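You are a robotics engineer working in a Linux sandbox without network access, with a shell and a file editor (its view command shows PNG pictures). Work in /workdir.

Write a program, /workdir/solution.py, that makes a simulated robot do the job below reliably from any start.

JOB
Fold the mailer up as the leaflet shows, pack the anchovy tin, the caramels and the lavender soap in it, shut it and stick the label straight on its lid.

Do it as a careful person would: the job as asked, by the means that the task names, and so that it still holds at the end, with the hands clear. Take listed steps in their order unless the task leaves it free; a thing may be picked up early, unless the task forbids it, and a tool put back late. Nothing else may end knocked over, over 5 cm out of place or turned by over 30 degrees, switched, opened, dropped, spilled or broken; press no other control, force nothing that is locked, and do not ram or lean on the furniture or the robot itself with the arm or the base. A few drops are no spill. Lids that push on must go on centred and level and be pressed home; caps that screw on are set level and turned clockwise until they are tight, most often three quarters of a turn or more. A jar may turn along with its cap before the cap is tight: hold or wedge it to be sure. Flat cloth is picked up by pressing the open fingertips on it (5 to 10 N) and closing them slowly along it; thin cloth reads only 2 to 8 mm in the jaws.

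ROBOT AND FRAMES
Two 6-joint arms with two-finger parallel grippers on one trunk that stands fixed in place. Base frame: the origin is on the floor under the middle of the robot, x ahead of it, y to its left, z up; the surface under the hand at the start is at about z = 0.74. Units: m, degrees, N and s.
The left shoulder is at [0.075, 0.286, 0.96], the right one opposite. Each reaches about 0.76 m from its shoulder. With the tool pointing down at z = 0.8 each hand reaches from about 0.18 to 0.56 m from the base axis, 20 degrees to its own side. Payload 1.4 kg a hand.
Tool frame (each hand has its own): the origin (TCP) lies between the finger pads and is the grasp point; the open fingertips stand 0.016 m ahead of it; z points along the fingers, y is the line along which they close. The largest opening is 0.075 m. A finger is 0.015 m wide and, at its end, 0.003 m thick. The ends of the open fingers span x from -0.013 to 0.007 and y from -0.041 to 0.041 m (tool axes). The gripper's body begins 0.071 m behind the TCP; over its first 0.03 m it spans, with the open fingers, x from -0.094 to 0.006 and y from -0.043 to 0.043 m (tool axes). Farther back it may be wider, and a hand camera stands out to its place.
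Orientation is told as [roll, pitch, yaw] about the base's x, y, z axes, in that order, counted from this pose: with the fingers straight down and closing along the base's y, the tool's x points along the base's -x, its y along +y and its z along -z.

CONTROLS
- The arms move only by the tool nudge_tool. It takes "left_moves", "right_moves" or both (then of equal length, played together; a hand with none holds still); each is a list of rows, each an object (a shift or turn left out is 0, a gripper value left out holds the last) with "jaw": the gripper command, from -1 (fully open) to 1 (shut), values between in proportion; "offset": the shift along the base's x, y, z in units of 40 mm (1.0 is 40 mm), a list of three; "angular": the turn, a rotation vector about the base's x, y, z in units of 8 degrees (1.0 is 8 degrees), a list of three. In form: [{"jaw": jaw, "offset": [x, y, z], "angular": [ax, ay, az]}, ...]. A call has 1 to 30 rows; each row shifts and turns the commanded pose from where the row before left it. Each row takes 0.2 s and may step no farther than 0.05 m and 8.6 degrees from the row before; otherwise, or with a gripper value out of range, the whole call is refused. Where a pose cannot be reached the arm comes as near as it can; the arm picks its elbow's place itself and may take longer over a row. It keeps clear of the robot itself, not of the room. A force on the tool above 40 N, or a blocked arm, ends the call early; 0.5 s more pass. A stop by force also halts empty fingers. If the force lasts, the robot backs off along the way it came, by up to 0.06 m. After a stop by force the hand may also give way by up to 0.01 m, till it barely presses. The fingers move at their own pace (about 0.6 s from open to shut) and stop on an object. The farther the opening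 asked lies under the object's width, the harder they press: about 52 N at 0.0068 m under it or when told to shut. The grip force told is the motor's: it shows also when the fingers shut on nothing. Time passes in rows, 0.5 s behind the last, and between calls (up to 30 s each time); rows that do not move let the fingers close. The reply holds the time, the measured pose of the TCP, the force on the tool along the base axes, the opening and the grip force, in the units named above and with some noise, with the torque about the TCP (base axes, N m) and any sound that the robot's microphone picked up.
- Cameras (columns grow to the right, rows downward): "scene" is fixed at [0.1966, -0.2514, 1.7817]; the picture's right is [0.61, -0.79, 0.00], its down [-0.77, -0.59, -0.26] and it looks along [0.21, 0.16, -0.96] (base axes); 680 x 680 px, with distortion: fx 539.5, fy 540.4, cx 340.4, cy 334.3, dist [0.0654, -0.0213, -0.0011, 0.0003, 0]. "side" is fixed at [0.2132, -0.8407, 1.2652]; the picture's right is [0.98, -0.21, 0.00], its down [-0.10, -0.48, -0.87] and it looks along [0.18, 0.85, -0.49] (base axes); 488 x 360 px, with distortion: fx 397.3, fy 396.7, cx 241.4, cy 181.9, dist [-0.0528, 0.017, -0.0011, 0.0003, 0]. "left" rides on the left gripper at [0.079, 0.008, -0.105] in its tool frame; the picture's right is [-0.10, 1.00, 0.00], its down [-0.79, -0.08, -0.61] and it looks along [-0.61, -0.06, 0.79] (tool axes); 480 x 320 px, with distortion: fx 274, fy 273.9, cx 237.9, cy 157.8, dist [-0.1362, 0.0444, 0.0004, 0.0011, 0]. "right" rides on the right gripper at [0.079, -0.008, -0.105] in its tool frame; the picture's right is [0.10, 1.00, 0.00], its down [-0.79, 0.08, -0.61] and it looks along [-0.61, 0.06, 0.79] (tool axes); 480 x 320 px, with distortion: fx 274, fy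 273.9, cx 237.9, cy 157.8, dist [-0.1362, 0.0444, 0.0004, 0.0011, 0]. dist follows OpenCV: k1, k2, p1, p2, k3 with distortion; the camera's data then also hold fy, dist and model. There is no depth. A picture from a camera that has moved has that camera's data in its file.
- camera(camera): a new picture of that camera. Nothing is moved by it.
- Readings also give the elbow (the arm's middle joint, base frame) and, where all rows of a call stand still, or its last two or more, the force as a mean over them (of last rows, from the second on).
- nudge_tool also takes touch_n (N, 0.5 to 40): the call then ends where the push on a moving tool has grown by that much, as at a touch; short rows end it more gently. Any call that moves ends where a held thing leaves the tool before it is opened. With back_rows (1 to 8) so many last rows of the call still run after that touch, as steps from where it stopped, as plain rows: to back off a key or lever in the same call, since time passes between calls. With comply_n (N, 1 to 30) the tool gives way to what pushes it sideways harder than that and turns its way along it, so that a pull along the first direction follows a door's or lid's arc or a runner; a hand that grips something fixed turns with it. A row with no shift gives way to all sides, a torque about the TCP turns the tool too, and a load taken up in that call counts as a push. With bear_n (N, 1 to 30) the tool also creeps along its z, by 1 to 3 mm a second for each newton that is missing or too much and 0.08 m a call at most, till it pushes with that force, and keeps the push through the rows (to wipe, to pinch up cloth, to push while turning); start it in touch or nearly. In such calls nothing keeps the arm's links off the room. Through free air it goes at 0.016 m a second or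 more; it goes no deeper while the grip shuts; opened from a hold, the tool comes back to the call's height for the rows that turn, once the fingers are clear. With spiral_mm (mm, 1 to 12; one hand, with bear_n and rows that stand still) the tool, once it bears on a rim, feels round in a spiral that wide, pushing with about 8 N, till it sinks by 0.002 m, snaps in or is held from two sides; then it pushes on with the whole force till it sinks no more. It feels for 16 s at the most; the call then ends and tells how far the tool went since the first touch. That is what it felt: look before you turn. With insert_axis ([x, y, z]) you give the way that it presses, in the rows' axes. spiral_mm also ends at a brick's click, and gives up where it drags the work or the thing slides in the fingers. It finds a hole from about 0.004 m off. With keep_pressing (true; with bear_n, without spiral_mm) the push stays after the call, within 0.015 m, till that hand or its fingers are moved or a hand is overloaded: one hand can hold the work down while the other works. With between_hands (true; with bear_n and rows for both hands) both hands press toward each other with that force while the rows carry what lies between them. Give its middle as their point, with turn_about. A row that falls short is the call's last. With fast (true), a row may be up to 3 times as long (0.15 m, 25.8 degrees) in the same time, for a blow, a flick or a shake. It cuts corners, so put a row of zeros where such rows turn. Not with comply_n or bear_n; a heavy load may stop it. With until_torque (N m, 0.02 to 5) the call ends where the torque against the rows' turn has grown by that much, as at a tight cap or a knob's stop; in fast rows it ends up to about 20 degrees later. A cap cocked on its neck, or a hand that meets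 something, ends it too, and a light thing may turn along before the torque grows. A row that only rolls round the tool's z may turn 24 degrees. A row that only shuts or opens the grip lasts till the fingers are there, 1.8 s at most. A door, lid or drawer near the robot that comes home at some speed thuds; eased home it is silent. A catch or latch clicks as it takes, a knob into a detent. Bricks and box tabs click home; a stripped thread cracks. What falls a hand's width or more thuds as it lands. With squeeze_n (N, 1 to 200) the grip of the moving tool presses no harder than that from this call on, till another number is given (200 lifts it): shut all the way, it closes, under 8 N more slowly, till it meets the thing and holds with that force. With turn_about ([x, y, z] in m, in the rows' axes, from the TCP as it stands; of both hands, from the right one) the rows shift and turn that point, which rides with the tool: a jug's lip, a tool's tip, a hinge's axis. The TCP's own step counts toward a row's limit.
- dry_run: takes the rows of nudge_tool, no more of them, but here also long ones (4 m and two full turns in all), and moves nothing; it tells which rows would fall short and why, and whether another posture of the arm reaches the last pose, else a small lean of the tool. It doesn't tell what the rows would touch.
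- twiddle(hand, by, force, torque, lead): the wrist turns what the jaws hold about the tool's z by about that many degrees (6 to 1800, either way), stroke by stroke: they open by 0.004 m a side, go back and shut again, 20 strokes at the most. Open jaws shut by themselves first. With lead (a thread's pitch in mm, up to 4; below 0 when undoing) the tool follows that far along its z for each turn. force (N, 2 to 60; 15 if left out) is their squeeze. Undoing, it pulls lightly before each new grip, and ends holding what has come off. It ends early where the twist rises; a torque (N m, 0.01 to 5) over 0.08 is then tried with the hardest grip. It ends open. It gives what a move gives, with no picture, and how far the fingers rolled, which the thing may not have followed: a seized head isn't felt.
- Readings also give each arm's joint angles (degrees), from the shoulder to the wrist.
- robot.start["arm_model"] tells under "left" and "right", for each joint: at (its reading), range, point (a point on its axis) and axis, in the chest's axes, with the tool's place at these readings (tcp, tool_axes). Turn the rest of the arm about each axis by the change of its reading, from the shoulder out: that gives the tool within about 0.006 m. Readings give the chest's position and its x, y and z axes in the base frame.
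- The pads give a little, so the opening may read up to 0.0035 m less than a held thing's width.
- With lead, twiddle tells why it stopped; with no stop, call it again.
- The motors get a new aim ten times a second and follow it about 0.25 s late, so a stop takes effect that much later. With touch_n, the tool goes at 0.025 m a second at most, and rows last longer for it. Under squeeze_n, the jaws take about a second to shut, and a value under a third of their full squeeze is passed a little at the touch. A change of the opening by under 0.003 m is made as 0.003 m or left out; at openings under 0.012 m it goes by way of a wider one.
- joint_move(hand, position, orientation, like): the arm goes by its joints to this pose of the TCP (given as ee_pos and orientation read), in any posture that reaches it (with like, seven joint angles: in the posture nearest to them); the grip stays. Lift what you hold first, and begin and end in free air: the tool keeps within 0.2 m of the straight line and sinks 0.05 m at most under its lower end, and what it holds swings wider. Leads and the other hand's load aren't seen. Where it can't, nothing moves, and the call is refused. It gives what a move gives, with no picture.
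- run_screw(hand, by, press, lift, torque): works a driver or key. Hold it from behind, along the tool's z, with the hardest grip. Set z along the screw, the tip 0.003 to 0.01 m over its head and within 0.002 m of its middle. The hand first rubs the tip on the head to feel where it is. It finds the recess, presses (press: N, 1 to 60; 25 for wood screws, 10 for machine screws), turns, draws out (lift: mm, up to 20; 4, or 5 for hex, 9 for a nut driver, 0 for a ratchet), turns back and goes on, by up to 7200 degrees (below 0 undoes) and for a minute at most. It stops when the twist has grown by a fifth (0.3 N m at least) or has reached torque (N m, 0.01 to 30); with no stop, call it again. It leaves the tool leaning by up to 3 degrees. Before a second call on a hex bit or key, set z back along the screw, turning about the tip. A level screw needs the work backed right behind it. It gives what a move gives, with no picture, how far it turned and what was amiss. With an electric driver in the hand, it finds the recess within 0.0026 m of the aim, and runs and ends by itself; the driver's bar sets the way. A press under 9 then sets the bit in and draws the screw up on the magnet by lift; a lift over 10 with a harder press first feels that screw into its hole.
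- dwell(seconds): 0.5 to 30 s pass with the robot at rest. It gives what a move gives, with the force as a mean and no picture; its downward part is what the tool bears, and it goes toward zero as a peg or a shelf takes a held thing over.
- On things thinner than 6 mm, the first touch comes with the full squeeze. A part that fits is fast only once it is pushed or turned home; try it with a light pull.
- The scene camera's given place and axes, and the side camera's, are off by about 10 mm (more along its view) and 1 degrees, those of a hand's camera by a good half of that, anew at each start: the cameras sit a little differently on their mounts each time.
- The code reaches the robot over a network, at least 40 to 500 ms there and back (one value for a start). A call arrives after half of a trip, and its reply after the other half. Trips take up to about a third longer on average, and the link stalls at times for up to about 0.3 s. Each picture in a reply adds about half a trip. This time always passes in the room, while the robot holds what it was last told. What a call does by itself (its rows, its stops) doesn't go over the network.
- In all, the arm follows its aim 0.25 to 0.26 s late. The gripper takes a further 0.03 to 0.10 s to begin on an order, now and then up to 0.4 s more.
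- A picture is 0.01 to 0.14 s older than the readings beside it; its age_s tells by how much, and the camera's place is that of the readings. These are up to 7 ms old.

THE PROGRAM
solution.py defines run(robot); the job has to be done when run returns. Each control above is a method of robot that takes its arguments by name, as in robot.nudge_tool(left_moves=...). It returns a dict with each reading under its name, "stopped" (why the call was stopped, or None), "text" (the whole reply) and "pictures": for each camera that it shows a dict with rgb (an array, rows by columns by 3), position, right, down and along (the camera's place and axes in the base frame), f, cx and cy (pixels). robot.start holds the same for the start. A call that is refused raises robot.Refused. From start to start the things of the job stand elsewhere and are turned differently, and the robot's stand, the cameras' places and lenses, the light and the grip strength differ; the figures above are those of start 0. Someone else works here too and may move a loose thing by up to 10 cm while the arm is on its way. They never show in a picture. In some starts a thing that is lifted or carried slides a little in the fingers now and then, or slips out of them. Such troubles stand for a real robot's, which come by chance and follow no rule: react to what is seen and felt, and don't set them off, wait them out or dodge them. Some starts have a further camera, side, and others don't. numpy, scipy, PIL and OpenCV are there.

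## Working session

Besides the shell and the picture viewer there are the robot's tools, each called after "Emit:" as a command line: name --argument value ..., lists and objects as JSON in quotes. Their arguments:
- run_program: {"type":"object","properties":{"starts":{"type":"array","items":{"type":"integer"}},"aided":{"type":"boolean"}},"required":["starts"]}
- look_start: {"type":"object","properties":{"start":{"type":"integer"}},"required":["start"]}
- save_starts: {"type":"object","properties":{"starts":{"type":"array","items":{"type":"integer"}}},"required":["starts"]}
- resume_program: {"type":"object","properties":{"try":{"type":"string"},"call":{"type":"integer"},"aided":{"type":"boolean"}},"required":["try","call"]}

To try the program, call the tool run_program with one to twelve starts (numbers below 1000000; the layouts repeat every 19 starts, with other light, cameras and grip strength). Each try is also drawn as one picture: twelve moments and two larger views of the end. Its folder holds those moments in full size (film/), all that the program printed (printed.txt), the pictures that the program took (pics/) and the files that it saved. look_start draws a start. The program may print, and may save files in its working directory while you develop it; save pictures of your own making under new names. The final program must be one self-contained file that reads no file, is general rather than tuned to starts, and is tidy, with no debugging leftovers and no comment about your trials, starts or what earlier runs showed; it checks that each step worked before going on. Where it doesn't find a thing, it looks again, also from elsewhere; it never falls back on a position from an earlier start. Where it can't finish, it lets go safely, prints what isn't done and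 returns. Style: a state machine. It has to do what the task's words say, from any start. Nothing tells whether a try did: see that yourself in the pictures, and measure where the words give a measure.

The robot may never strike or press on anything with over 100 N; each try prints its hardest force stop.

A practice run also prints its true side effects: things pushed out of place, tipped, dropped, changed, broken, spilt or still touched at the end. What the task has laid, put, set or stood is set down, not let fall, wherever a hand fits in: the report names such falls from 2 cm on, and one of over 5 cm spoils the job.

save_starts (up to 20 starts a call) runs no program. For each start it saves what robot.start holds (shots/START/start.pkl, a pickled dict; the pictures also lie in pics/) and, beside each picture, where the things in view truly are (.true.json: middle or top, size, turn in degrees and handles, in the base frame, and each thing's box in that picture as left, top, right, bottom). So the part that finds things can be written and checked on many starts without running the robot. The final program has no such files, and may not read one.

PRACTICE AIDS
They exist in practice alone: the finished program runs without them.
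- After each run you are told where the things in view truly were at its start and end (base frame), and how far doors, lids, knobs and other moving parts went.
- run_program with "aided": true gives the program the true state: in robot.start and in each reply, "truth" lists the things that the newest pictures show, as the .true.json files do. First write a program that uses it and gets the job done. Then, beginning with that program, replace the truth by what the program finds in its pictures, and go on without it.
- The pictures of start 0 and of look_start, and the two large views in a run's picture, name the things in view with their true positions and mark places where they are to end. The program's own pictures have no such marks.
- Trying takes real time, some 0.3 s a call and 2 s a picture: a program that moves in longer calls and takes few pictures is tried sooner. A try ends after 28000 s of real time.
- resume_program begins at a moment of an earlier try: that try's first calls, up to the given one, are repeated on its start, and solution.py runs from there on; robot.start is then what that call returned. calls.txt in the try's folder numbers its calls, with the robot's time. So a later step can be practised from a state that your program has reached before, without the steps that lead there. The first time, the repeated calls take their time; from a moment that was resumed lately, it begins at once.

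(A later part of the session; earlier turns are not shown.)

```bash
cd /workdir; ls; wc -l src/*.py; ls dev | tr '\n' ' '; ls runs | tail -8; cat src/a_motion.py
```

```text
dev
old
pics
runs
shots
solution.py
src
src_v1
start0
   435 src/a_motion.py
    71 src/b_mailer.py
   124 src/c_room.py
   408 src/c_sight.py
   285 src/d_base.py
   392 src/e_fold.py
   145 src/f_pack.py
   139 src/g_lid.py
   234 src/h_plan.py
   151 src/z_job.py
  2384 total
__pycache__ aid.py all19.sh an1.py an2.py an3.py an4.py an5.py an6.py an7.py brief.sh cal5.pkl cal5.py check.py clr.py coll.py coll2.py crop.py devrun.py dry.py dry2.py ed.py exp_walls.py facts.py hh.pkl hhfit.pkl kin.py lay.py lay2.py lg.py lib_dev.py logv.py mk19.py mkpairs.py mont.py o_back.py o_ear.py o_hold.py o_hold2.py o_label.py o_tuck.py o_tuck2.py o_wing.py opt.py ov.py pairs.pkl reg.py reh.py rig.py rig2.py show.sh t1.py t10.py t11.py t12.py t13.py t14.py t15.py t16.py t17.py t18.py t2.py t20.py t21.py t22.py t23.py t3.py t30.py t31.py t32.py t33.py t34.py t4.py t40.py t41.py t42.py t5.py t6.py t7.py t8.py t9.py v1.py v2.py v3.py vis0.py w19.pkl 070_start5
071_start5
072_start5
073_start5
074_start5
075_start0
075_start2
075_start5
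import re
from collections import Counter, namedtuple
from contextlib import suppress
from types import SimpleNamespace

import numpy as np
import cv2
from scipy.spatial.transform import Rotation

HANDS = ("left", "right")
SIDE = {"left": 1.0, "right": -1.0}
OTHER = {"left": "right", "right": "left"}
TABLE = 0.74
OPEN, SHUT = -1.0, 1.0


class Trouble(Exception):
    """A step that could not be done."""


# ---------------------------------------------------------------- geometry

def length(v):
    return np.linalg.norm(v, axis=-1)


def unit(v):
    v = np.asarray(v, float)
    return v / length(v)[..., None]


def turn(v):
    """Rotation matrix of a rotation vector."""
    return cv2.Rodrigues(np.asarray(v, float))[0]


def rx(degrees):
    return turn([np.radians(degrees), 0, 0])


def ry(degrees):
    return turn([0, np.radians(degrees), 0])


def rz(degrees):
    return turn([0, 0, np.radians(degrees)])


def frame(p=(0, 0, 0), R=np.eye(3)):
    T = np.eye(4)
    T[:3, :3] = R
    T[:3, 3] = p
    return T


def inverse(T):
    return frame(-T[:3, :3].T @ T[:3, 3], T[:3, :3].T)


def place(T, points):
    """Points as moved by a pose, or by each of a stack of poses."""
    shift = T[..., :3, 3] if T.ndim == 2 or np.ndim(points) == 1 else T[..., None, :3, 3]
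    return np.asarray(points, float) @ np.swapaxes(T[..., :3, :3], -1, -2) + shift


def gap(A, B):
    """Shift and rotation vector that lead from pose B to pose A."""
    R = A[:3, :3] @ B[:3, :3].T
    axis = np.array([R[2, 1] - R[1, 2], R[0, 2] - R[2, 0], R[1, 0] - R[0, 1]]) / 2
    sine = np.sqrt(axis @ axis)
    angle = np.arctan2(sine, (np.trace(R) - 1) / 2)
    if angle > 3.0:
        return np.r_[A[:3, 3] - B[:3, 3], Rotation.from_matrix(R).as_rotvec()]
    return np.r_[A[:3, 3] - B[:3, 3], axis * (angle / sine if sine > 1e-9 else 1.0)]


def moved(T, step):
    return frame(T[:3, 3] + step[:3], turn(step[3:]) @ T[:3, :3])


def shifted(T, shift):
    return frame(T[:3, 3] + shift, T[:3, :3])


def wrap(degrees, period=360.0):
    return (degrees + period / 2) % period - period / 2


def heading(T):
    return np.degrees(np.arctan2(T[1, 0], T[0, 0]))


def on_table(x, y, yaw):
    return frame([x, y, TABLE], rz(yaw))


DOWN = np.diag([-1.0, 1.0, -1.0])
TIP = np.array([0.001, 0.0, 0.016])


def aim(yaw=0.0, ahead=0.0, leftward=0.0):
    """Tool axes: fingers down, turned by yaw, then swung so that they point ahead and to the left."""
    return turn(np.radians([leftward, -ahead, 0])) @ rz(yaw) @ DOWN


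def tip_at(point, R, tip=TIP):
    """The tool pose that puts a point of the tool, by default its tip, on a point."""
    return frame(np.asarray(point, float) - R @ tip, R)


def attitude(R):
    """The angles of aim that give these tool axes."""
    axis = np.cross([0, 0, -1.0], R[:, 2])
    sine = np.linalg.norm(axis)
    swing = axis * (np.arctan2(sine, -R[2, 2]) / sine if sine > 1e-9 else 1.0)
    return np.array([heading(turn(-swing) @ R @ DOWN), -np.degrees(swing[1]), np.degrees(swing[0])])


def line(A, B, step=0.03, swing=5.0):
    """Poses from A to B with the tip on a straight line; the wrist never turns round the back."""
    a, b = place(A, TIP), place(B, TIP)
    first, change = attitude(A[:3, :3]), attitude(B[:3, :3]) - attitude(A[:3, :3])
    n = int(max(1, np.ceil(np.linalg.norm(b - a) / step), np.ceil(np.linalg.norm(change * [0.7, 1, 1]) / swing)))
    return [tip_at(a + (b - a) * k / n, aim(*(first + change * k / n))) for k in range(1, n + 1)]


# ---------------------------------------------------------------- arms

JOINTS = [0, 1, 3, 4, 5, 6]
WRIST = np.array([-0.044, 0.0, -0.1663, 1.0])  # where the last two axes meet, in the tool's frame
FRICTION = np.radians([0.35, 1.35, 1.15, 0.85, 0.8, 0.85])
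SAG = np.radians([0.0, 0.0, 0.3, -0.1, 0.0, 0.0])
STIFFNESS = np.array([80.0, 80, 80, 10, 10, 10])
WRIST_SAG = np.radians([0, 0, 0, 1.0, 1.5, 0])
# Errors of an arm: joint zeros, gear ratios, give under weight, backlash, foot, camera mount.
ERROR_SIZES = np.r_[[0.03] * 6, [0.012] * 6, [0, 0.002, 0.003, 0.01, 0.01, 0], [0.002] * 6,
                    [0.003] * 3, [0.006] * 3, [0.005] * 3, [0.01] * 3] + 1e-9


class Arm:
    """Kinematics of one arm, its calibration, and the state of its command."""

    contact = TIP
    adrift = False

    def __init__(self, name, start):
        model, chest = start["arm_model"][name], np.array(start["chest position"])
        self.name = name
        self.zero = np.radians(model["at"])[JOINTS]
        self.limits = np.radians(model["range"])[JOINTS]
        self.points = np.array(model["point"])[JOINTS] + chest
        self.axes = np.array([unit(model["axis"][j]) for j in JOINTS])
        self.lines = np.stack([np.c_[self.points, np.ones(6)], np.c_[self.axes, np.zeros(6)]], -1)
        self.twists = np.zeros((6, 4, 4))
        self.twists[:, :3, :3] = np.cross(self.axes[:, None], -np.eye(3))
        self.twists[:, :3, 3] = np.cross(self.points, self.axes)
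        self.tool = frame(model["tcp"] + chest, Rotation.from_matrix(np.transpose(model["tool_axes"])).as_matrix())
        self.middle = np.radians([30, 35, 85, 55, 90, 0])
        self.errors = np.zeros(len(ERROR_SIZES))
        self.lead = np.c_[-SAG, FRICTION]
        self.doubt = np.tile(np.eye(2) * np.radians(0.4) ** 2, (6, 1, 1))
        self.read(start)
        self.restart()

    def chain(self, q):
        """The tool's pose, and a point and the direction of each joint's axis; q may be a stack."""
        angles = (q - self.zero)[..., None, None]
        turns = np.eye(4) + np.sin(angles) * self.twists + (1 - np.cos(angles)) * (self.twists @ self.twists)
        for j in range(1, 6):
            turns[..., j, :, :] = turns[..., j - 1, :, :] @ turns[..., j, :, :]
        lines = turns @ self.lines
        return turns[..., 5, :, :] @ self.tool, lines[..., :3, 0], lines[..., :3, 1]

    def posture(self, T):
        """The joints, elbow up, for a stack of poses; beyond its reach the elbow comes out below zero."""
        s, z = SIDE[self.name], T[..., :3, 2]
        wrist = T[..., :3, :] @ WRIST - [0.06, s * 0.3, 0.96]
        swing = np.arctan2(wrist[..., 1], wrist[..., 0])
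        ahead = np.stack([np.cos(swing), np.sin(swing), 0 * swing], -1)
        across = np.stack([-np.sin(swing), np.cos(swing), 0 * swing], -1)
        pitch = np.arctan2(-z[..., 2], (z * ahead).sum(-1))
        out = (wrist * ahead).sum(-1) - 0.02 - 0.074 * np.cos(pitch)
        up = wrist[..., 2] + 0.074 * np.sin(pitch)
        upper, fore, kink = 0.264, np.hypot(0.245, 0.06), np.arctan2(0.06, 0.245)
        cosine = (out ** 2 + up ** 2 - upper ** 2 - fore ** 2) / (2 * upper * fore)
        bend = np.arccos(np.clip(cosine, -1, 1))
        shoulder = np.arctan2(out, up) - np.arctan2(fore * np.sin(bend), upper + fore * np.cos(bend))
        elbow = bend + kink - 3 * np.maximum(cosine - 1, 0)
        top = ahead * np.sin(pitch)[..., None] + np.cos(pitch)[..., None] * [0, 0, 1.0]
        roll = np.arctan2((T[..., :3, 1] * top).sum(-1), -(T[..., :3, 0] * top).sum(-1))
        sway = np.arcsin(np.clip((z * across).sum(-1), -1, 1))
        return np.stack([-s * swing, shoulder, elbow, pitch - shoulder - elbow + np.pi / 2, np.pi / 2 + s * sway, -s * roll], -1)

    def jacobian(self, q):
        T, points, axes = self.chain(q)
        r = T[:3, 3] - points
        return T, np.vstack([(axes[:, [1, 2, 0]] * r[:, [2, 0, 1]] - axes[:, [2, 0, 1]] * r[:, [1, 2, 0]]).T, axes.T])

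    def weight(self, q):
        """Rough torque of the arm's weight about each joint."""
        T, points, axes = self.chain(q)
        centres = np.vstack([points[0], (points[1:5] + points[2:6]) / 2, place(T, [-0.035, 0, -0.11])])
        masses = 9.81 * np.array([0, 1.4, 1.0, 0.45, 0.4, 0.7])
        moments = np.cumsum((centres * masses[:, None])[::-1], 0)[::-1] - points * np.cumsum(masses[::-1])[::-1, None]
        return axes[:, 1] * moments[:, 0] - axes[:, 0] * moments[:, 1]

    def joint_errors(self, errors, q, weight, play):
        return errors[:6] + errors[6:12] * (q - self.middle) + errors[12:18] * weight + errors[18:24] * play

    @staticmethod
    def foot(errors):
        return frame(errors[24:27], turn(errors[27:30]))

    def true_pose(self, errors, q, weight, play):
        return self.foot(errors) @ self.chain(q + self.joint_errors(errors, q, weight, play))[0]

    def recalibrate(self, errors):
        """Take new errors; the arm stays where it is."""
        self.errors = errors
        self.goal = self.true_pose(errors, self.goal_q, self.weight(self.goal_q), 0)

    def solve(self, T):
        """Joint readings at which the tool truly has the pose T."""
        T = inverse(self.foot(self.errors)) @ T
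        q = self.posture(T)
        if self.room(q) > -10:
            now, J = self.jacobian(q)
            q = q + np.linalg.solve(J.T @ J + 1e-6 * np.eye(6), J.T @ gap(T, now))
        return q - self.joint_errors(self.errors, q - self.errors[:6], self.weight(q), 0)

    def room(self, q):
        """Degrees left to the nearest joint limit, or to the stretched elbow."""
        return np.degrees(np.minimum(np.minimum(q - self.limits[:, 0], self.limits[:, 1] - q).min(-1), q[..., 2] - np.radians(20)))

    def slack(self, q):
        """Room (m) to the end of the reach and to the joints' limits, where a degree counts as 3 mm."""
        return np.minimum((self.room(q - self.errors[:6]) - 2.5) * 0.003, 0.516 * (1 - np.cos((q[..., 2] - 0.24) / 2)) - 0.008)

    def read(self, reply):
        R = Rotation.from_euler("xyz", reply[self.name + "_orientation"], degrees=True).as_matrix() @ DOWN
        self.read_pose = frame(reply[self.name + "_ee_pos"], R)
        q = np.radians(reply[self.name + "_joint angles"])[JOINTS]
        T, J = self.jacobian(q)
        trust = np.array([10, 10, 10, 1, 1, 1.0])
        J = J * trust[:, None]
        self.q = q + np.linalg.solve(J.T @ J + np.eye(6), J.T @ (gap(self.read_pose, T) * trust))
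        self.opening = reply[self.name + "_opening"]
        self.force = np.array(reply[self.name + "_ft_force"])

    @property
    def pose(self):
        return self.true_pose(self.errors, self.q, self.weight(self.q), self.play)

    @property
    def tip(self):
        return place(self.pose, TIP)

    def restart(self):
        """Take the command to stand where the arm is."""
        self.command, self.goal_q = self.read_pose.copy(), self.q.copy()
        self.play, self.push, self.before = np.zeros(6), np.zeros(3), self.q.copy()
        self.goal = self.pose

    def wanted(self):
        return self.goal_q - self.errors[18:24] * self.play

    def order(self):
        """The command that leads the joints by their friction, their sag and the push that is asked."""
        q = self.wanted()
        lead = self.lead[:, 0] + self.play * self.lead[:, 1] - WRIST_SAG * self.weight(q)
        q = q + lead + self.levers(q).T @ self.push / STIFFNESS
        return self.chain(np.clip(q, self.limits[:, 0] + 0.04, self.limits[:, 1] - 0.04))[0]

    def levers(self, q):
        T, points, axes = self.chain(q)
        return np.cross(axes, place(T, self.contact) - points).T

    def felt(self):
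        """The force with which the tip pushes, from how far the joints are held back."""
        levers = self.levers(self.q)
        torque = (self.wanted() - self.q) * STIFFNESS + levers.T @ self.push
        trust = 1 / (FRICTION * STIFFNESS)
        return np.linalg.lstsq(levers.T * trust[:, None], torque * trust, rcond=None)[0]

    def plan(self, path, push=None):
        """The commands for a path of true poses; push is one force to ramp to, or one for each pose."""
        push = np.zeros(3) if push is None else np.asarray(push, float)
        pushes = push if push.ndim == 2 else np.linspace(self.push, push, len(path) + 1)[1:]
        joints, commands = [self.solve(T) for T in path], []
        if self.room(np.array(joints)).min() < 1.5:
            raise Trouble(f"the {self.name} hand can't reach {np.round(path[-1][:3, 3], 3)}")
        for T, q, self.push in zip(path, joints, pushes):
            self.play = np.clip(self.play + (q - self.goal_q) / np.radians(0.15), -1, 1)
            self.goal, self.goal_q = T, q
            commands.append(self.order())
        return commands

    def learn(self):
        """After a move in free air: refine by how much each joint has to be led."""
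        miss, went = self.wanted() - self.q, self.q - self.before
        drift = np.radians(0.04 + 0.15 * min(1.0, np.abs(went).max() / 0.3)) ** 2
        for j in range(6):
            self.doubt[j] += np.eye(2) * drift
            sliding = went[j] * self.play[j] > np.radians(0.15)
            if abs(self.play[j]) > 0.9 and (sliding or miss[j] * self.play[j] > 0) and abs(miss[j]) < 0.05:
                row = np.array([1.0, self.play[j]])
                gain = self.doubt[j] @ row / (row @ self.doubt[j] @ row + np.radians(0.13) ** 2)
                self.lead[j] = np.clip(self.lead[j] + gain * miss[j], [-0.017, 0.0], [0.017, 0.044])
                self.doubt[j] -= np.outer(gain, row @ self.doubt[j])

    def correct(self):
        """The command that takes up what the joints still lack."""
        miss = self.wanted() - self.q
        self.play = np.where(np.abs(miss) > np.radians([0.1, 0.15, 0.15, 0.25, 0.25, 0.4]), np.sign(miss), self.play)
        return self.order()

    def miss(self):
        return gap(self.goal, self.pose)


class Hands:
    """Moves both arms along paths of true tool poses."""

    carrying = False

    def __init__(self, robot):
        self.robot = robot
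        self.arms = {h: Arm(h, robot.start) for h in HANDS}
        self.reply = robot.start
        self.heard = ""

    def __getitem__(self, hand):
        return self.arms[hand]

    def call(self, tool, **arguments):
        reply = getattr(self.robot, tool)(**arguments)
        if "left_ee_pos" in reply:
            self.reply = reply
            self.heard += "".join(row for row in reply["text"].splitlines() if row.startswith("heard"))
            for arm in self.arms.values():
                arm.read(reply)
        return reply

    def send(self, commands, jaws=None, free=False, **options):
        """Play lists of commands, one for each hand that moves; free says that they end in free air.

        Gives the reason of a stop. Card that springs from between the fingers is none: the move goes on.
        """
        count = max(len(c) for c in commands.values())
        commands = {h: c + c[-1:] * (count - len(c)) for h, c in commands.items()}
        jaws = {h: np.pad(np.atleast_1d(j), (0, count), "edge") for h, j in (jaws or {}).items() if j is not None}
        rows, sources = {h: [] for h in commands}, []
        for h in commands:
            self[h].before = self[h].q.copy()
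        for k in range(count):
            steps = {h: gap(c[k], self[h].command) for h, c in commands.items()}
            parts = int(max(max(np.linalg.norm(s[:3]) / 0.048, np.linalg.norm(s[3:]) / 0.145) for s in steps.values())) + 1
            sources += [k] * parts
            for h, s in steps.items():
                row = {"offset": (s[:3] / parts / 0.04).tolist(), "angular": (np.degrees(s[3:]) / parts / 8).tolist()}
                rows[h] += [{**row, "jaw": float(jaws[h][k])} if h in jaws else row] * parts
                self[h].command = moved(self[h].command, s)
        for first in range(0, len(sources), 30):
            reply = self.call("nudge_tool", **{h + "_moves": r[first:first + 30] for h, r in rows.items()}, **options)
            stop = reply["stopped"]
            for arm in self.arms.values():
                arm.adrift |= bool(stop)
            if stop and "left the tool" in stop and not self.carrying:
                row = re.search(r"row (\d+)", stop)
                k = sources[min(first + (int(row[1]) if row else 30), len(sources)) - 1]
                rest = {h: commands[h][k:] if h in commands else [self[h].command] for h in HANDS}
                for arm in self.arms.values():
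                    arm.command = arm.read_pose.copy()
                return self.send(rest, {h: j[k:] for h, j in jaws.items()}, **options)
            if stop or "out of reach" in reply["text"]:
                for h in HANDS if stop else rows:
                    self[h].restart()
                if not stop:
                    raise Trouble("an arm fell short of its path")
                return stop
        for h in rows:
            if free and not self[h].adrift:
                self[h].learn()
        return None

    def anchor(self, hand):
        """In free air: make sure that the command stands where it is thought to."""
        arm = self[hand]
        angles = Rotation.from_matrix(arm.command[:3, :3] @ DOWN).as_euler("xyz", degrees=True)
        try:
            self.call("joint_move", hand=hand, position=arm.command[:3, 3].tolist(), orientation=angles.tolist(),
                      like=self.reply[hand + "_joint angles"])
            arm.adrift = False
        except self.robot.Refused:
            arm.adrift = True

    def follow(self, paths, jaws=None, rest=0, pushes=None, **options):
        commands = {h: self[h].plan(path, (pushes or {}).get(h)) for h, path in paths.items()}
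        return self.send({h: c + c[-1:] * rest for h, c in commands.items()}, jaws, **options)

    def go(self, hand, *poses, step=0.03, jaw=None, rest=0, push=None, **options):
        """Straight lines through the poses."""
        path = [self[hand].goal]
        for T in poses:
            path += line(path[-1], T, step)
        return self.follow({hand: path[1:]}, {hand: jaw}, rest, {hand: push}, **options)

    def press(self, hand, push, rows=3):
        """Stay, and push with this force."""
        return self.follow({hand: [self[hand].goal] * rows}, pushes={hand: push})

    def settle(self, hand, within=0.0012, tries=3):
        """In free air: correct the command till the tip is where it should be."""
        arm = self[hand]
        for _ in range(tries):
            miss = arm.miss()
            if np.linalg.norm(miss[:3]) < within and np.linalg.norm(miss[3:]) < 0.015:
                break
            self.send({hand: [arm.correct()] * 2}, free=True)

    def limber(self):
        """Rock all joints a little, to learn their friction."""
        middle = {h: self[h].goal_q.copy() for h in HANDS}
        for sign in (1, -1, 1, -1):
            paths = {}
            for h, arm in self.arms.items():
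                end = middle[h] + sign * np.radians([2, 2, -2, 2, 2, 2])
                paths[h] = [arm.true_pose(arm.errors, q, arm.weight(q), 0) for q in np.linspace(arm.goal_q, end, 5)[1:]]
            self.follow(paths, rest=1, free=True)

    def grip(self, hand, jaw, **options):
        return self.send({hand: [self[hand].command] * 2}, {hand: jaw}, **options)

    def picture(self, camera):
        return self.call("camera", camera=camera)["pictures"][camera]
```

```bash
cd /workdir; cat src/d_base.py
```

```text
# ---------------------------------------------------------------- looking and getting about

AHEAD, LEFT = np.array([1.0, 0.0, 0.0]), np.array([0.0, 1.0, 0.0])
SPINE = np.array([0.007, 0.0, 0.016])  # the end of the fingers' straight edge
AREAS = {"mailer": (0.18, 0.62, -0.3, 0.38), "feeder": (0.25, 0.8, -0.65, 0.2), "leaflet": (0.5, 0.95, -0.4, 0.5),
         **{name: (0.15, 0.8, -0.62, 0.68) for name in GOODS}}
YAWS = {"mailer": np.arange(0, 360, 6), "feeder": np.arange(-70, 71, 10), "leaflet": np.arange(-32, 33, 4),
        **{name: np.arange(0, 180, 15) for name in GOODS}}


class Moved(Trouble):
    """A thing is no longer where the hand set out for."""


def jaws_at(opening):
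    return 1 - 2 * opening / 0.075


def sided(hand, yaw, ahead, leftward):
    """Tool axes as given for work on the left side, mirrored for the right."""
    return aim(SIDE[hand] * yaw, ahead, SIDE[hand] * leftward)


def agreement(marks, thing):
    """How many marks of a thing the pictures should show, and the share of them that they do."""
    agreed = [ok for _, owner, _, ok in marks if owner == thing]
    return len(agreed), sum(agreed) / max(len(agreed), 1)


class Worker:
    """Looks at the things and moves the hands among them. Poses called local are in the mailer's frame."""

    def __init__(self, hands):
        self.hands, self.sight = hands, Sight(hands)
        self.angles = dict.fromkeys(CREASES, 0.0)
        self.loads, self.edges, self.views = {}, [], []

    @property
    def box(self):
        return self.sight.pose("mailer")

    def expect(self, condition, otherwise):
        if not condition:
            raise Trouble(otherwise)

    def trace(self, text, hand=None, tip=TIP):
        pass

    # ------------------------------------------------------------ looking

    def take_views(self, cameras=None):
        """New pictures; a hand that presses on something is bent, and takes none."""
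        self.views = [self.sight.view(c) for c in cameras or self.sight.cameras if c not in HANDS or length(self.hands[c].push) < 5]

    def tell_creases(self):
        self.sight.state[STATE["creases"]] = np.radians([self.angles[c] for c in CREASES])

    def fit(self, things, slack):
        """Fit to the newest pictures; slack holds the creases that are in more doubt than usual."""
        self.tell_creases()
        return self.sight.fit(self.views, things, [slack.get(c, 2.0 if self.angles[c] else 0.7) for c in CREASES])

    def search(self, thing, reach=0.14):
        """Search the newest pictures for a thing: round its last place, or all over if it has none."""
        area, yaws, height = AREAS.get(thing), YAWS.get(thing), self.sight.heights.get(thing, TABLE)
        if thing in self.sight.heights:
            x, y = self.sight.pose(thing)[:2, 3]
            area = (x - reach, x + reach, y - reach, y + reach)
            yaws = heading(self.sight.pose(thing)) + np.arange(-60, 61, 6) if thing == "mailer" else yaws
        self.tell_creases()
        pose, match = self.sight.find(self.views, thing, area, yaws, height)
        self.trace(f"search {thing} {match:.2f}")
        return pose if match > (0.2 if thing == "leaflet" else 0.45) else None

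    def locate(self, thing, stirred=0.0, slack={}):
        """Measure a thing in the newest pictures, where it may have shifted by so much.

        Gives the share of its edges that agree, or 0 if it wasn't seen.
        """
        sight, tries = self.sight, []
        for searching in (False, True):
            kept = sight.state.copy(), sight.doubt.copy(), dict(sight.heights)
            pose = self.search(thing) if searching else sight.pose(thing) if thing in sight.heights else None
            if pose is not None:
                shift = 0.012 if searching else stirred
                sight.suppose(thing, pose, shift, shift * (300 if thing == "mailer" else 700))
                state, doubt, marks = self.fit([thing], slack)
                count, share = agreement(marks, thing)
                self.trace(f"locate {thing} {count} {share:.2f}")
                if count >= 8:
                    tries.append((share - 0.1 * searching, pose, state, doubt))
            sight.state, sight.doubt, sight.heights = kept
            if tries and tries[-1][0] > 0.72:
                break
        share, pose, state, doubt = max(tries, key=lambda t: t[0], default=(0,) * 4)
        if share < 0.45:
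            return 0.0
        sight.heights[thing] = pose[2, 3]
        sight.accept(state, doubt)
        if thing == "mailer":
            for crease, angle in zip(CREASES, np.degrees(state[STATE["creases"]])):
                if self.angles[crease] or crease in slack:
                    self.angles[crease] = angle
        return share

    def look(self, stirred=0.003, slack={}, cameras=None):
        """Look at the mailer. Tells whether it was seen."""
        self.take_views(cameras)
        return self.locate("mailer", stirred, slack)

    def measure(self, creases, low, high):
        """Find in the newest pictures how far some creases, which bend alike, are folded."""
        self.tell_creases()
        angles = np.arange(low, high + 1.0, 4.0 / len(creases))
        scores = self.sight.scan(self.views, creases, angles) - 0.04 * abs(angles - self.angles[creases[0]])
        self.trace(f"scan {creases[0]} {angles[scores.argmax()]:.0f} {scores.max():.0f}")
        if scores.max() > 3:
            self.angles.update(dict.fromkeys(creases, angles[scores.argmax()] + 1e-3))

    def check(self, ranges, stirred=0.003):
        """Look at the mailer after work on some creases; ranges tells for each group how far it may be folded now."""
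        self.take_views()
        return self.assess(ranges, stirred)

    def assess(self, ranges, stirred):
        seen = self.locate("mailer", stirred, {crease: 6.0 for group in ranges for crease in group})
        for group, (low, high) in ranges.items():
            self.measure(group, low, high)
        return self.locate("mailer", 0.001 if seen else stirred, {crease: 2.5 for group in ranges for crease in group})

    def reassess(self, ranges):
        """Look at the mailer after a mishap: till its sides are up, it may lie on its floor or on its back."""
        sight, outcomes = self.sight, []
        self.take_views()
        for root in ("floor", "back") if 3 < max(self.angles["back"], 90 * (("back",) in ranges)) else ("floor",):
            kept = sight.state.copy(), sight.doubt.copy(), dict(self.angles)
            sight.root = root
            outcomes.append((self.assess(ranges, 0.008) + 0.03 * (root == "floor"), root, sight.state, sight.doubt, self.angles))
            sight.state, sight.doubt, self.angles = kept
            if outcomes[0][0] > 0.85:
                break
        share, sight.root, state, doubt, self.angles = max(outcomes, key=lambda outcome: outcome[0])
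        sight.accept(state, doubt)
        return share > 0.4

    # ------------------------------------------------------------ getting about

    def solid(self, thing):
        """A slab that covers a thing other than the mailer."""
        pose = self.sight.pose(thing)
        if thing == "feeder":
            return Slab(pose, np.vstack([FEEDER, LABEL]), FEEDER_TOP + 0.002)
        if thing == "leaflet":
            return Slab(pose @ LEAFLET @ frame(-0.05 * UP), rectangle(0.3, 0.425) + [0.148, 0], 0.05)
        return Slab(pose, rectangle(*GOODS[thing]["size"][:2]), GOODS[thing]["size"][2])

    def solids(self, *but):
        return [self.solid(thing) for thing in self.sight.heights if thing not in ("mailer", "label") + but]

    def panels(self):
        """The local pose of each panel."""
        poses = folded(self.angles)
        return {name: inverse(poses[self.sight.root]) @ poses[name] for name in PANELS}

    def outline(self):
        """Local points along the edges of the panels."""
        panels = self.panels()
        return np.vstack([place(panels[p.name], np.vstack([p.corners, p.marks[1::3, :3]])) for p in PARTS if p.thing == "mailer"])

    def router(self, hand, jaw=None, but=()):
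        opening = self.hands[hand].opening if jaw is None else 0.075 * (1 - jaw) / 2
        raised = [Slab(self.box @ T, PANELS[name][3], CARD) for name, T in self.panels().items() if abs(T[2, 2] - 1) + abs(T[2, 3]) > 0.003]
        return Router(self.hands, hand, raised + self.solids(*but), opening, self.loads.get(hand))

    def rise(self, hand, height):
        goal = self.hands[hand].goal
        if place(goal, TIP)[2] < TABLE + height - 0.002:
            self.hands.go(hand, shifted(goal, UP * (TABLE + height - place(goal, TIP)[2])))

    def travel(self, hand, pose, height, jaw=None):
        """To a pose, by way of a height over the table."""
        self.rise(hand, min(height, 0.1))
        self.hands.anchor(hand)
        router, fall = self.router(hand, jaw), max(0.0, TABLE + height - place(pose, TIP)[2])
        ways = [way * fall * share for share in (1, 0.5) for way in (UP, UP / 2 + pose[:3, 2] / min(2 * pose[2, 2], -1), pose[:3, 2] / min(pose[2, 2], -0.5))]
        above = max((shifted(pose, way) for way in ways), key=lambda T: min(0.012, router.room(line(pose, T, 0.02)).min()))
        self.trace(f"room {hand[0]} {router.room(line(pose, above, 0.02) + [pose]).min() * 1e3:.0f}")
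        stop = self.hands.go(hand, *router.route(above), pose, jaw=jaw, rest=1, free=True)
        self.expect(not stop, f"the {hand} hand met something on its way")

    def approach(self, hand, local, height, jaw=None):
        """Travel to a local pose, and make sure there that the mailer has stayed."""
        aimed = self.box @ local
        self.travel(hand, aimed, height, jaw)
        seen = self.look(cameras=["scene", *HANDS]) or self.look(0.01)
        if not seen or length((self.box @ local - aimed)[:3, 3]) > 0.012:
            raise Moved("the mailer has moved")
        if length(gap(self.box @ local, self.hands[hand].goal)[:3]) > 0.0015:
            self.go(hand, local, step=0.004, rest=1, free=True)

    def park(self, hand):
        """Wait beside the mailer, with the camera on it."""
        x, y = self.box[:2, 3]
        pose = tip_at([max(x - 0.07, 0.29), y + SIDE[hand] * 0.25, TABLE + 0.16], sided(hand, -25, 8, -14))
        if length(gap(pose, self.hands[hand].goal)) > 0.04:
            self.travel(hand, pose, 0.12)

    def go(self, hand, *poses, push=None, **options):
        """Straight lines through local poses, with a local push."""
        return self.hands.go(hand, *[self.box @ T for T in poses], push=None if push is None else self.box[:3, :3] @ push, **options)

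    def follow(self, paths, jaws=None, pushes={}, **options):
        """Paths of local poses, with local pushes."""
        return self.hands.follow({h: [self.box @ T for T in path] for h, path in paths.items()}, jaws,
                                 pushes={h: np.asarray(p) @ self.box[:3, :3].T for h, p in pushes.items()}, **options)

    def press(self, hand, push, rows=3):
        return self.hands.press(hand, self.box[:3, :3] @ push, rows)

    def take_along(self, hands, shifts):
        """Move a thing on which these hands press over the table, by a stack of ever greater shifts, and lift off it."""
        arms = {h: self.hands[h] for h in hands}
        paths = {h: shifts @ tip_at(place(arm.pose, arm.contact), arm.goal[:3, :3], arm.contact) for h, arm in arms.items()}
        drags = {h: 2 * unit(np.gradient(place(paths[h], arm.contact), axis=0) + 1e-9) for h, arm in arms.items()}
        self.hands.follow(paths, pushes={h: drags[h] - 4 * UP for h in arms}, rest=2)
        for _ in range(4):
            lags = [(place(arm.goal, arm.contact) - place(arm.pose, arm.contact)) * [1, 1, 0] for arm in arms.values()]
            self.trace(f"lags {np.array(lags)[:, :2].ravel() * 1e3}")
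            if max(map(length, lags)) < 0.003:
                break
            for arm, lag in zip(arms.values(), lags):
                arm.push = 2 * lag / max(length(lag), 0.004) - 4 * UP
            self.hands.send({h: [arm.correct()] * 3 for h, arm in arms.items()})
        self.hands.follow({h: [arm.goal] * 2 for h, arm in arms.items()}, pushes=dict.fromkeys(arms, -3 * UP))
        self.hands.follow({h: line(arm.goal, shifted(arm.goal, 0.025 * UP), 0.008) for h, arm in arms.items()})
        for arm in arms.values():
            arm.contact = TIP

    # ------------------------------------------------------------ the survey

    def stand_aside(self, hand, x=0.28, y=0.5):
        pose = tip_at([x, SIDE[hand] * y, TABLE + 0.23], sided(hand, 0, 0, 0))
        self.hands.anchor(hand)
        self.hands.go(hand, *Router(self.hands, hand, self.solids(), 0.075).route(pose), jaw=OPEN, rest=1, free=True)

    def calibrate(self, hand):
        """Look at the blank from many sides, which tells the errors of the arm and of its camera."""
        views, mount = [], self.sight.view(hand).mount
        for swing in ((0, 0, 0), (-40, 22, 5), (-95, 8, -12), (-55, -6, -38), (0, 25, -20), (35, 8, -48), (85, 0, -35), (50, -10, -15)):
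            R, router = sided(hand, *swing), self.router(hand, OPEN)
            ray = R @ unit([-0.42, 0, 1])
            target = place(self.box, [0.05, 0, 0])
            poses = [tip_at(target + shift - far * ray, R, mount[:3, 3]) for far in (0.3, 0.35)
                     for shift in np.array([(x, SIDE[hand] * y, 0) for y in (0, 0.06, 0.12) for x in (0, -0.05, 0.05, -0.1)])]
            poses = [T for T, room in zip(poses, router.room(poses)) if room > 0.025 and place(T, TIP)[2] > TABLE + 0.115]
            if poses:
                self.hands.go(hand, *router.route(poses[0]), rest=1, free=True)
                self.look(cameras=[hand], stirred=0.0001)
                views += self.views
        self.expect(len(views) > 3, f"the {hand} hand can't look at the blank")
        self.sight.find_fingertips(hand, views)

    def seek(self, things):
        """Find things, from one place after another till all are found."""
        for x, y in ((0.28, 0.5), (0.25, 0.36), (0.36, 0.58), (0.38, 0.24)):
            for hand in sorted(HANDS, key=lambda h: -SIDE[h] * self.hands[h].tip[1]):
                self.stand_aside(hand, x, y)
            self.take_views()
            self.edges = max(self.edges, self.sight.table_edges(self.views[0]), key=len)
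            if "leaflet" in things and self.search("leaflet") is not None:
                self.sight.suppose("leaflet", self.search("leaflet"))
            things = [t for t in things if not (t in self.sight.heights if t == "leaflet" else self.locate(t, 0.004))]
            if not things:
                return
        self.expect(things == ["leaflet"], f"not found: {', '.join(things)}")

    def survey(self):
        self.hands.limber()
        self.seek(["mailer"])
        for hand in HANDS:
            self.calibrate(hand)
            self.stand_aside(hand)
        self.seek(["mailer", "feeder", "leaflet", *GOODS])
```

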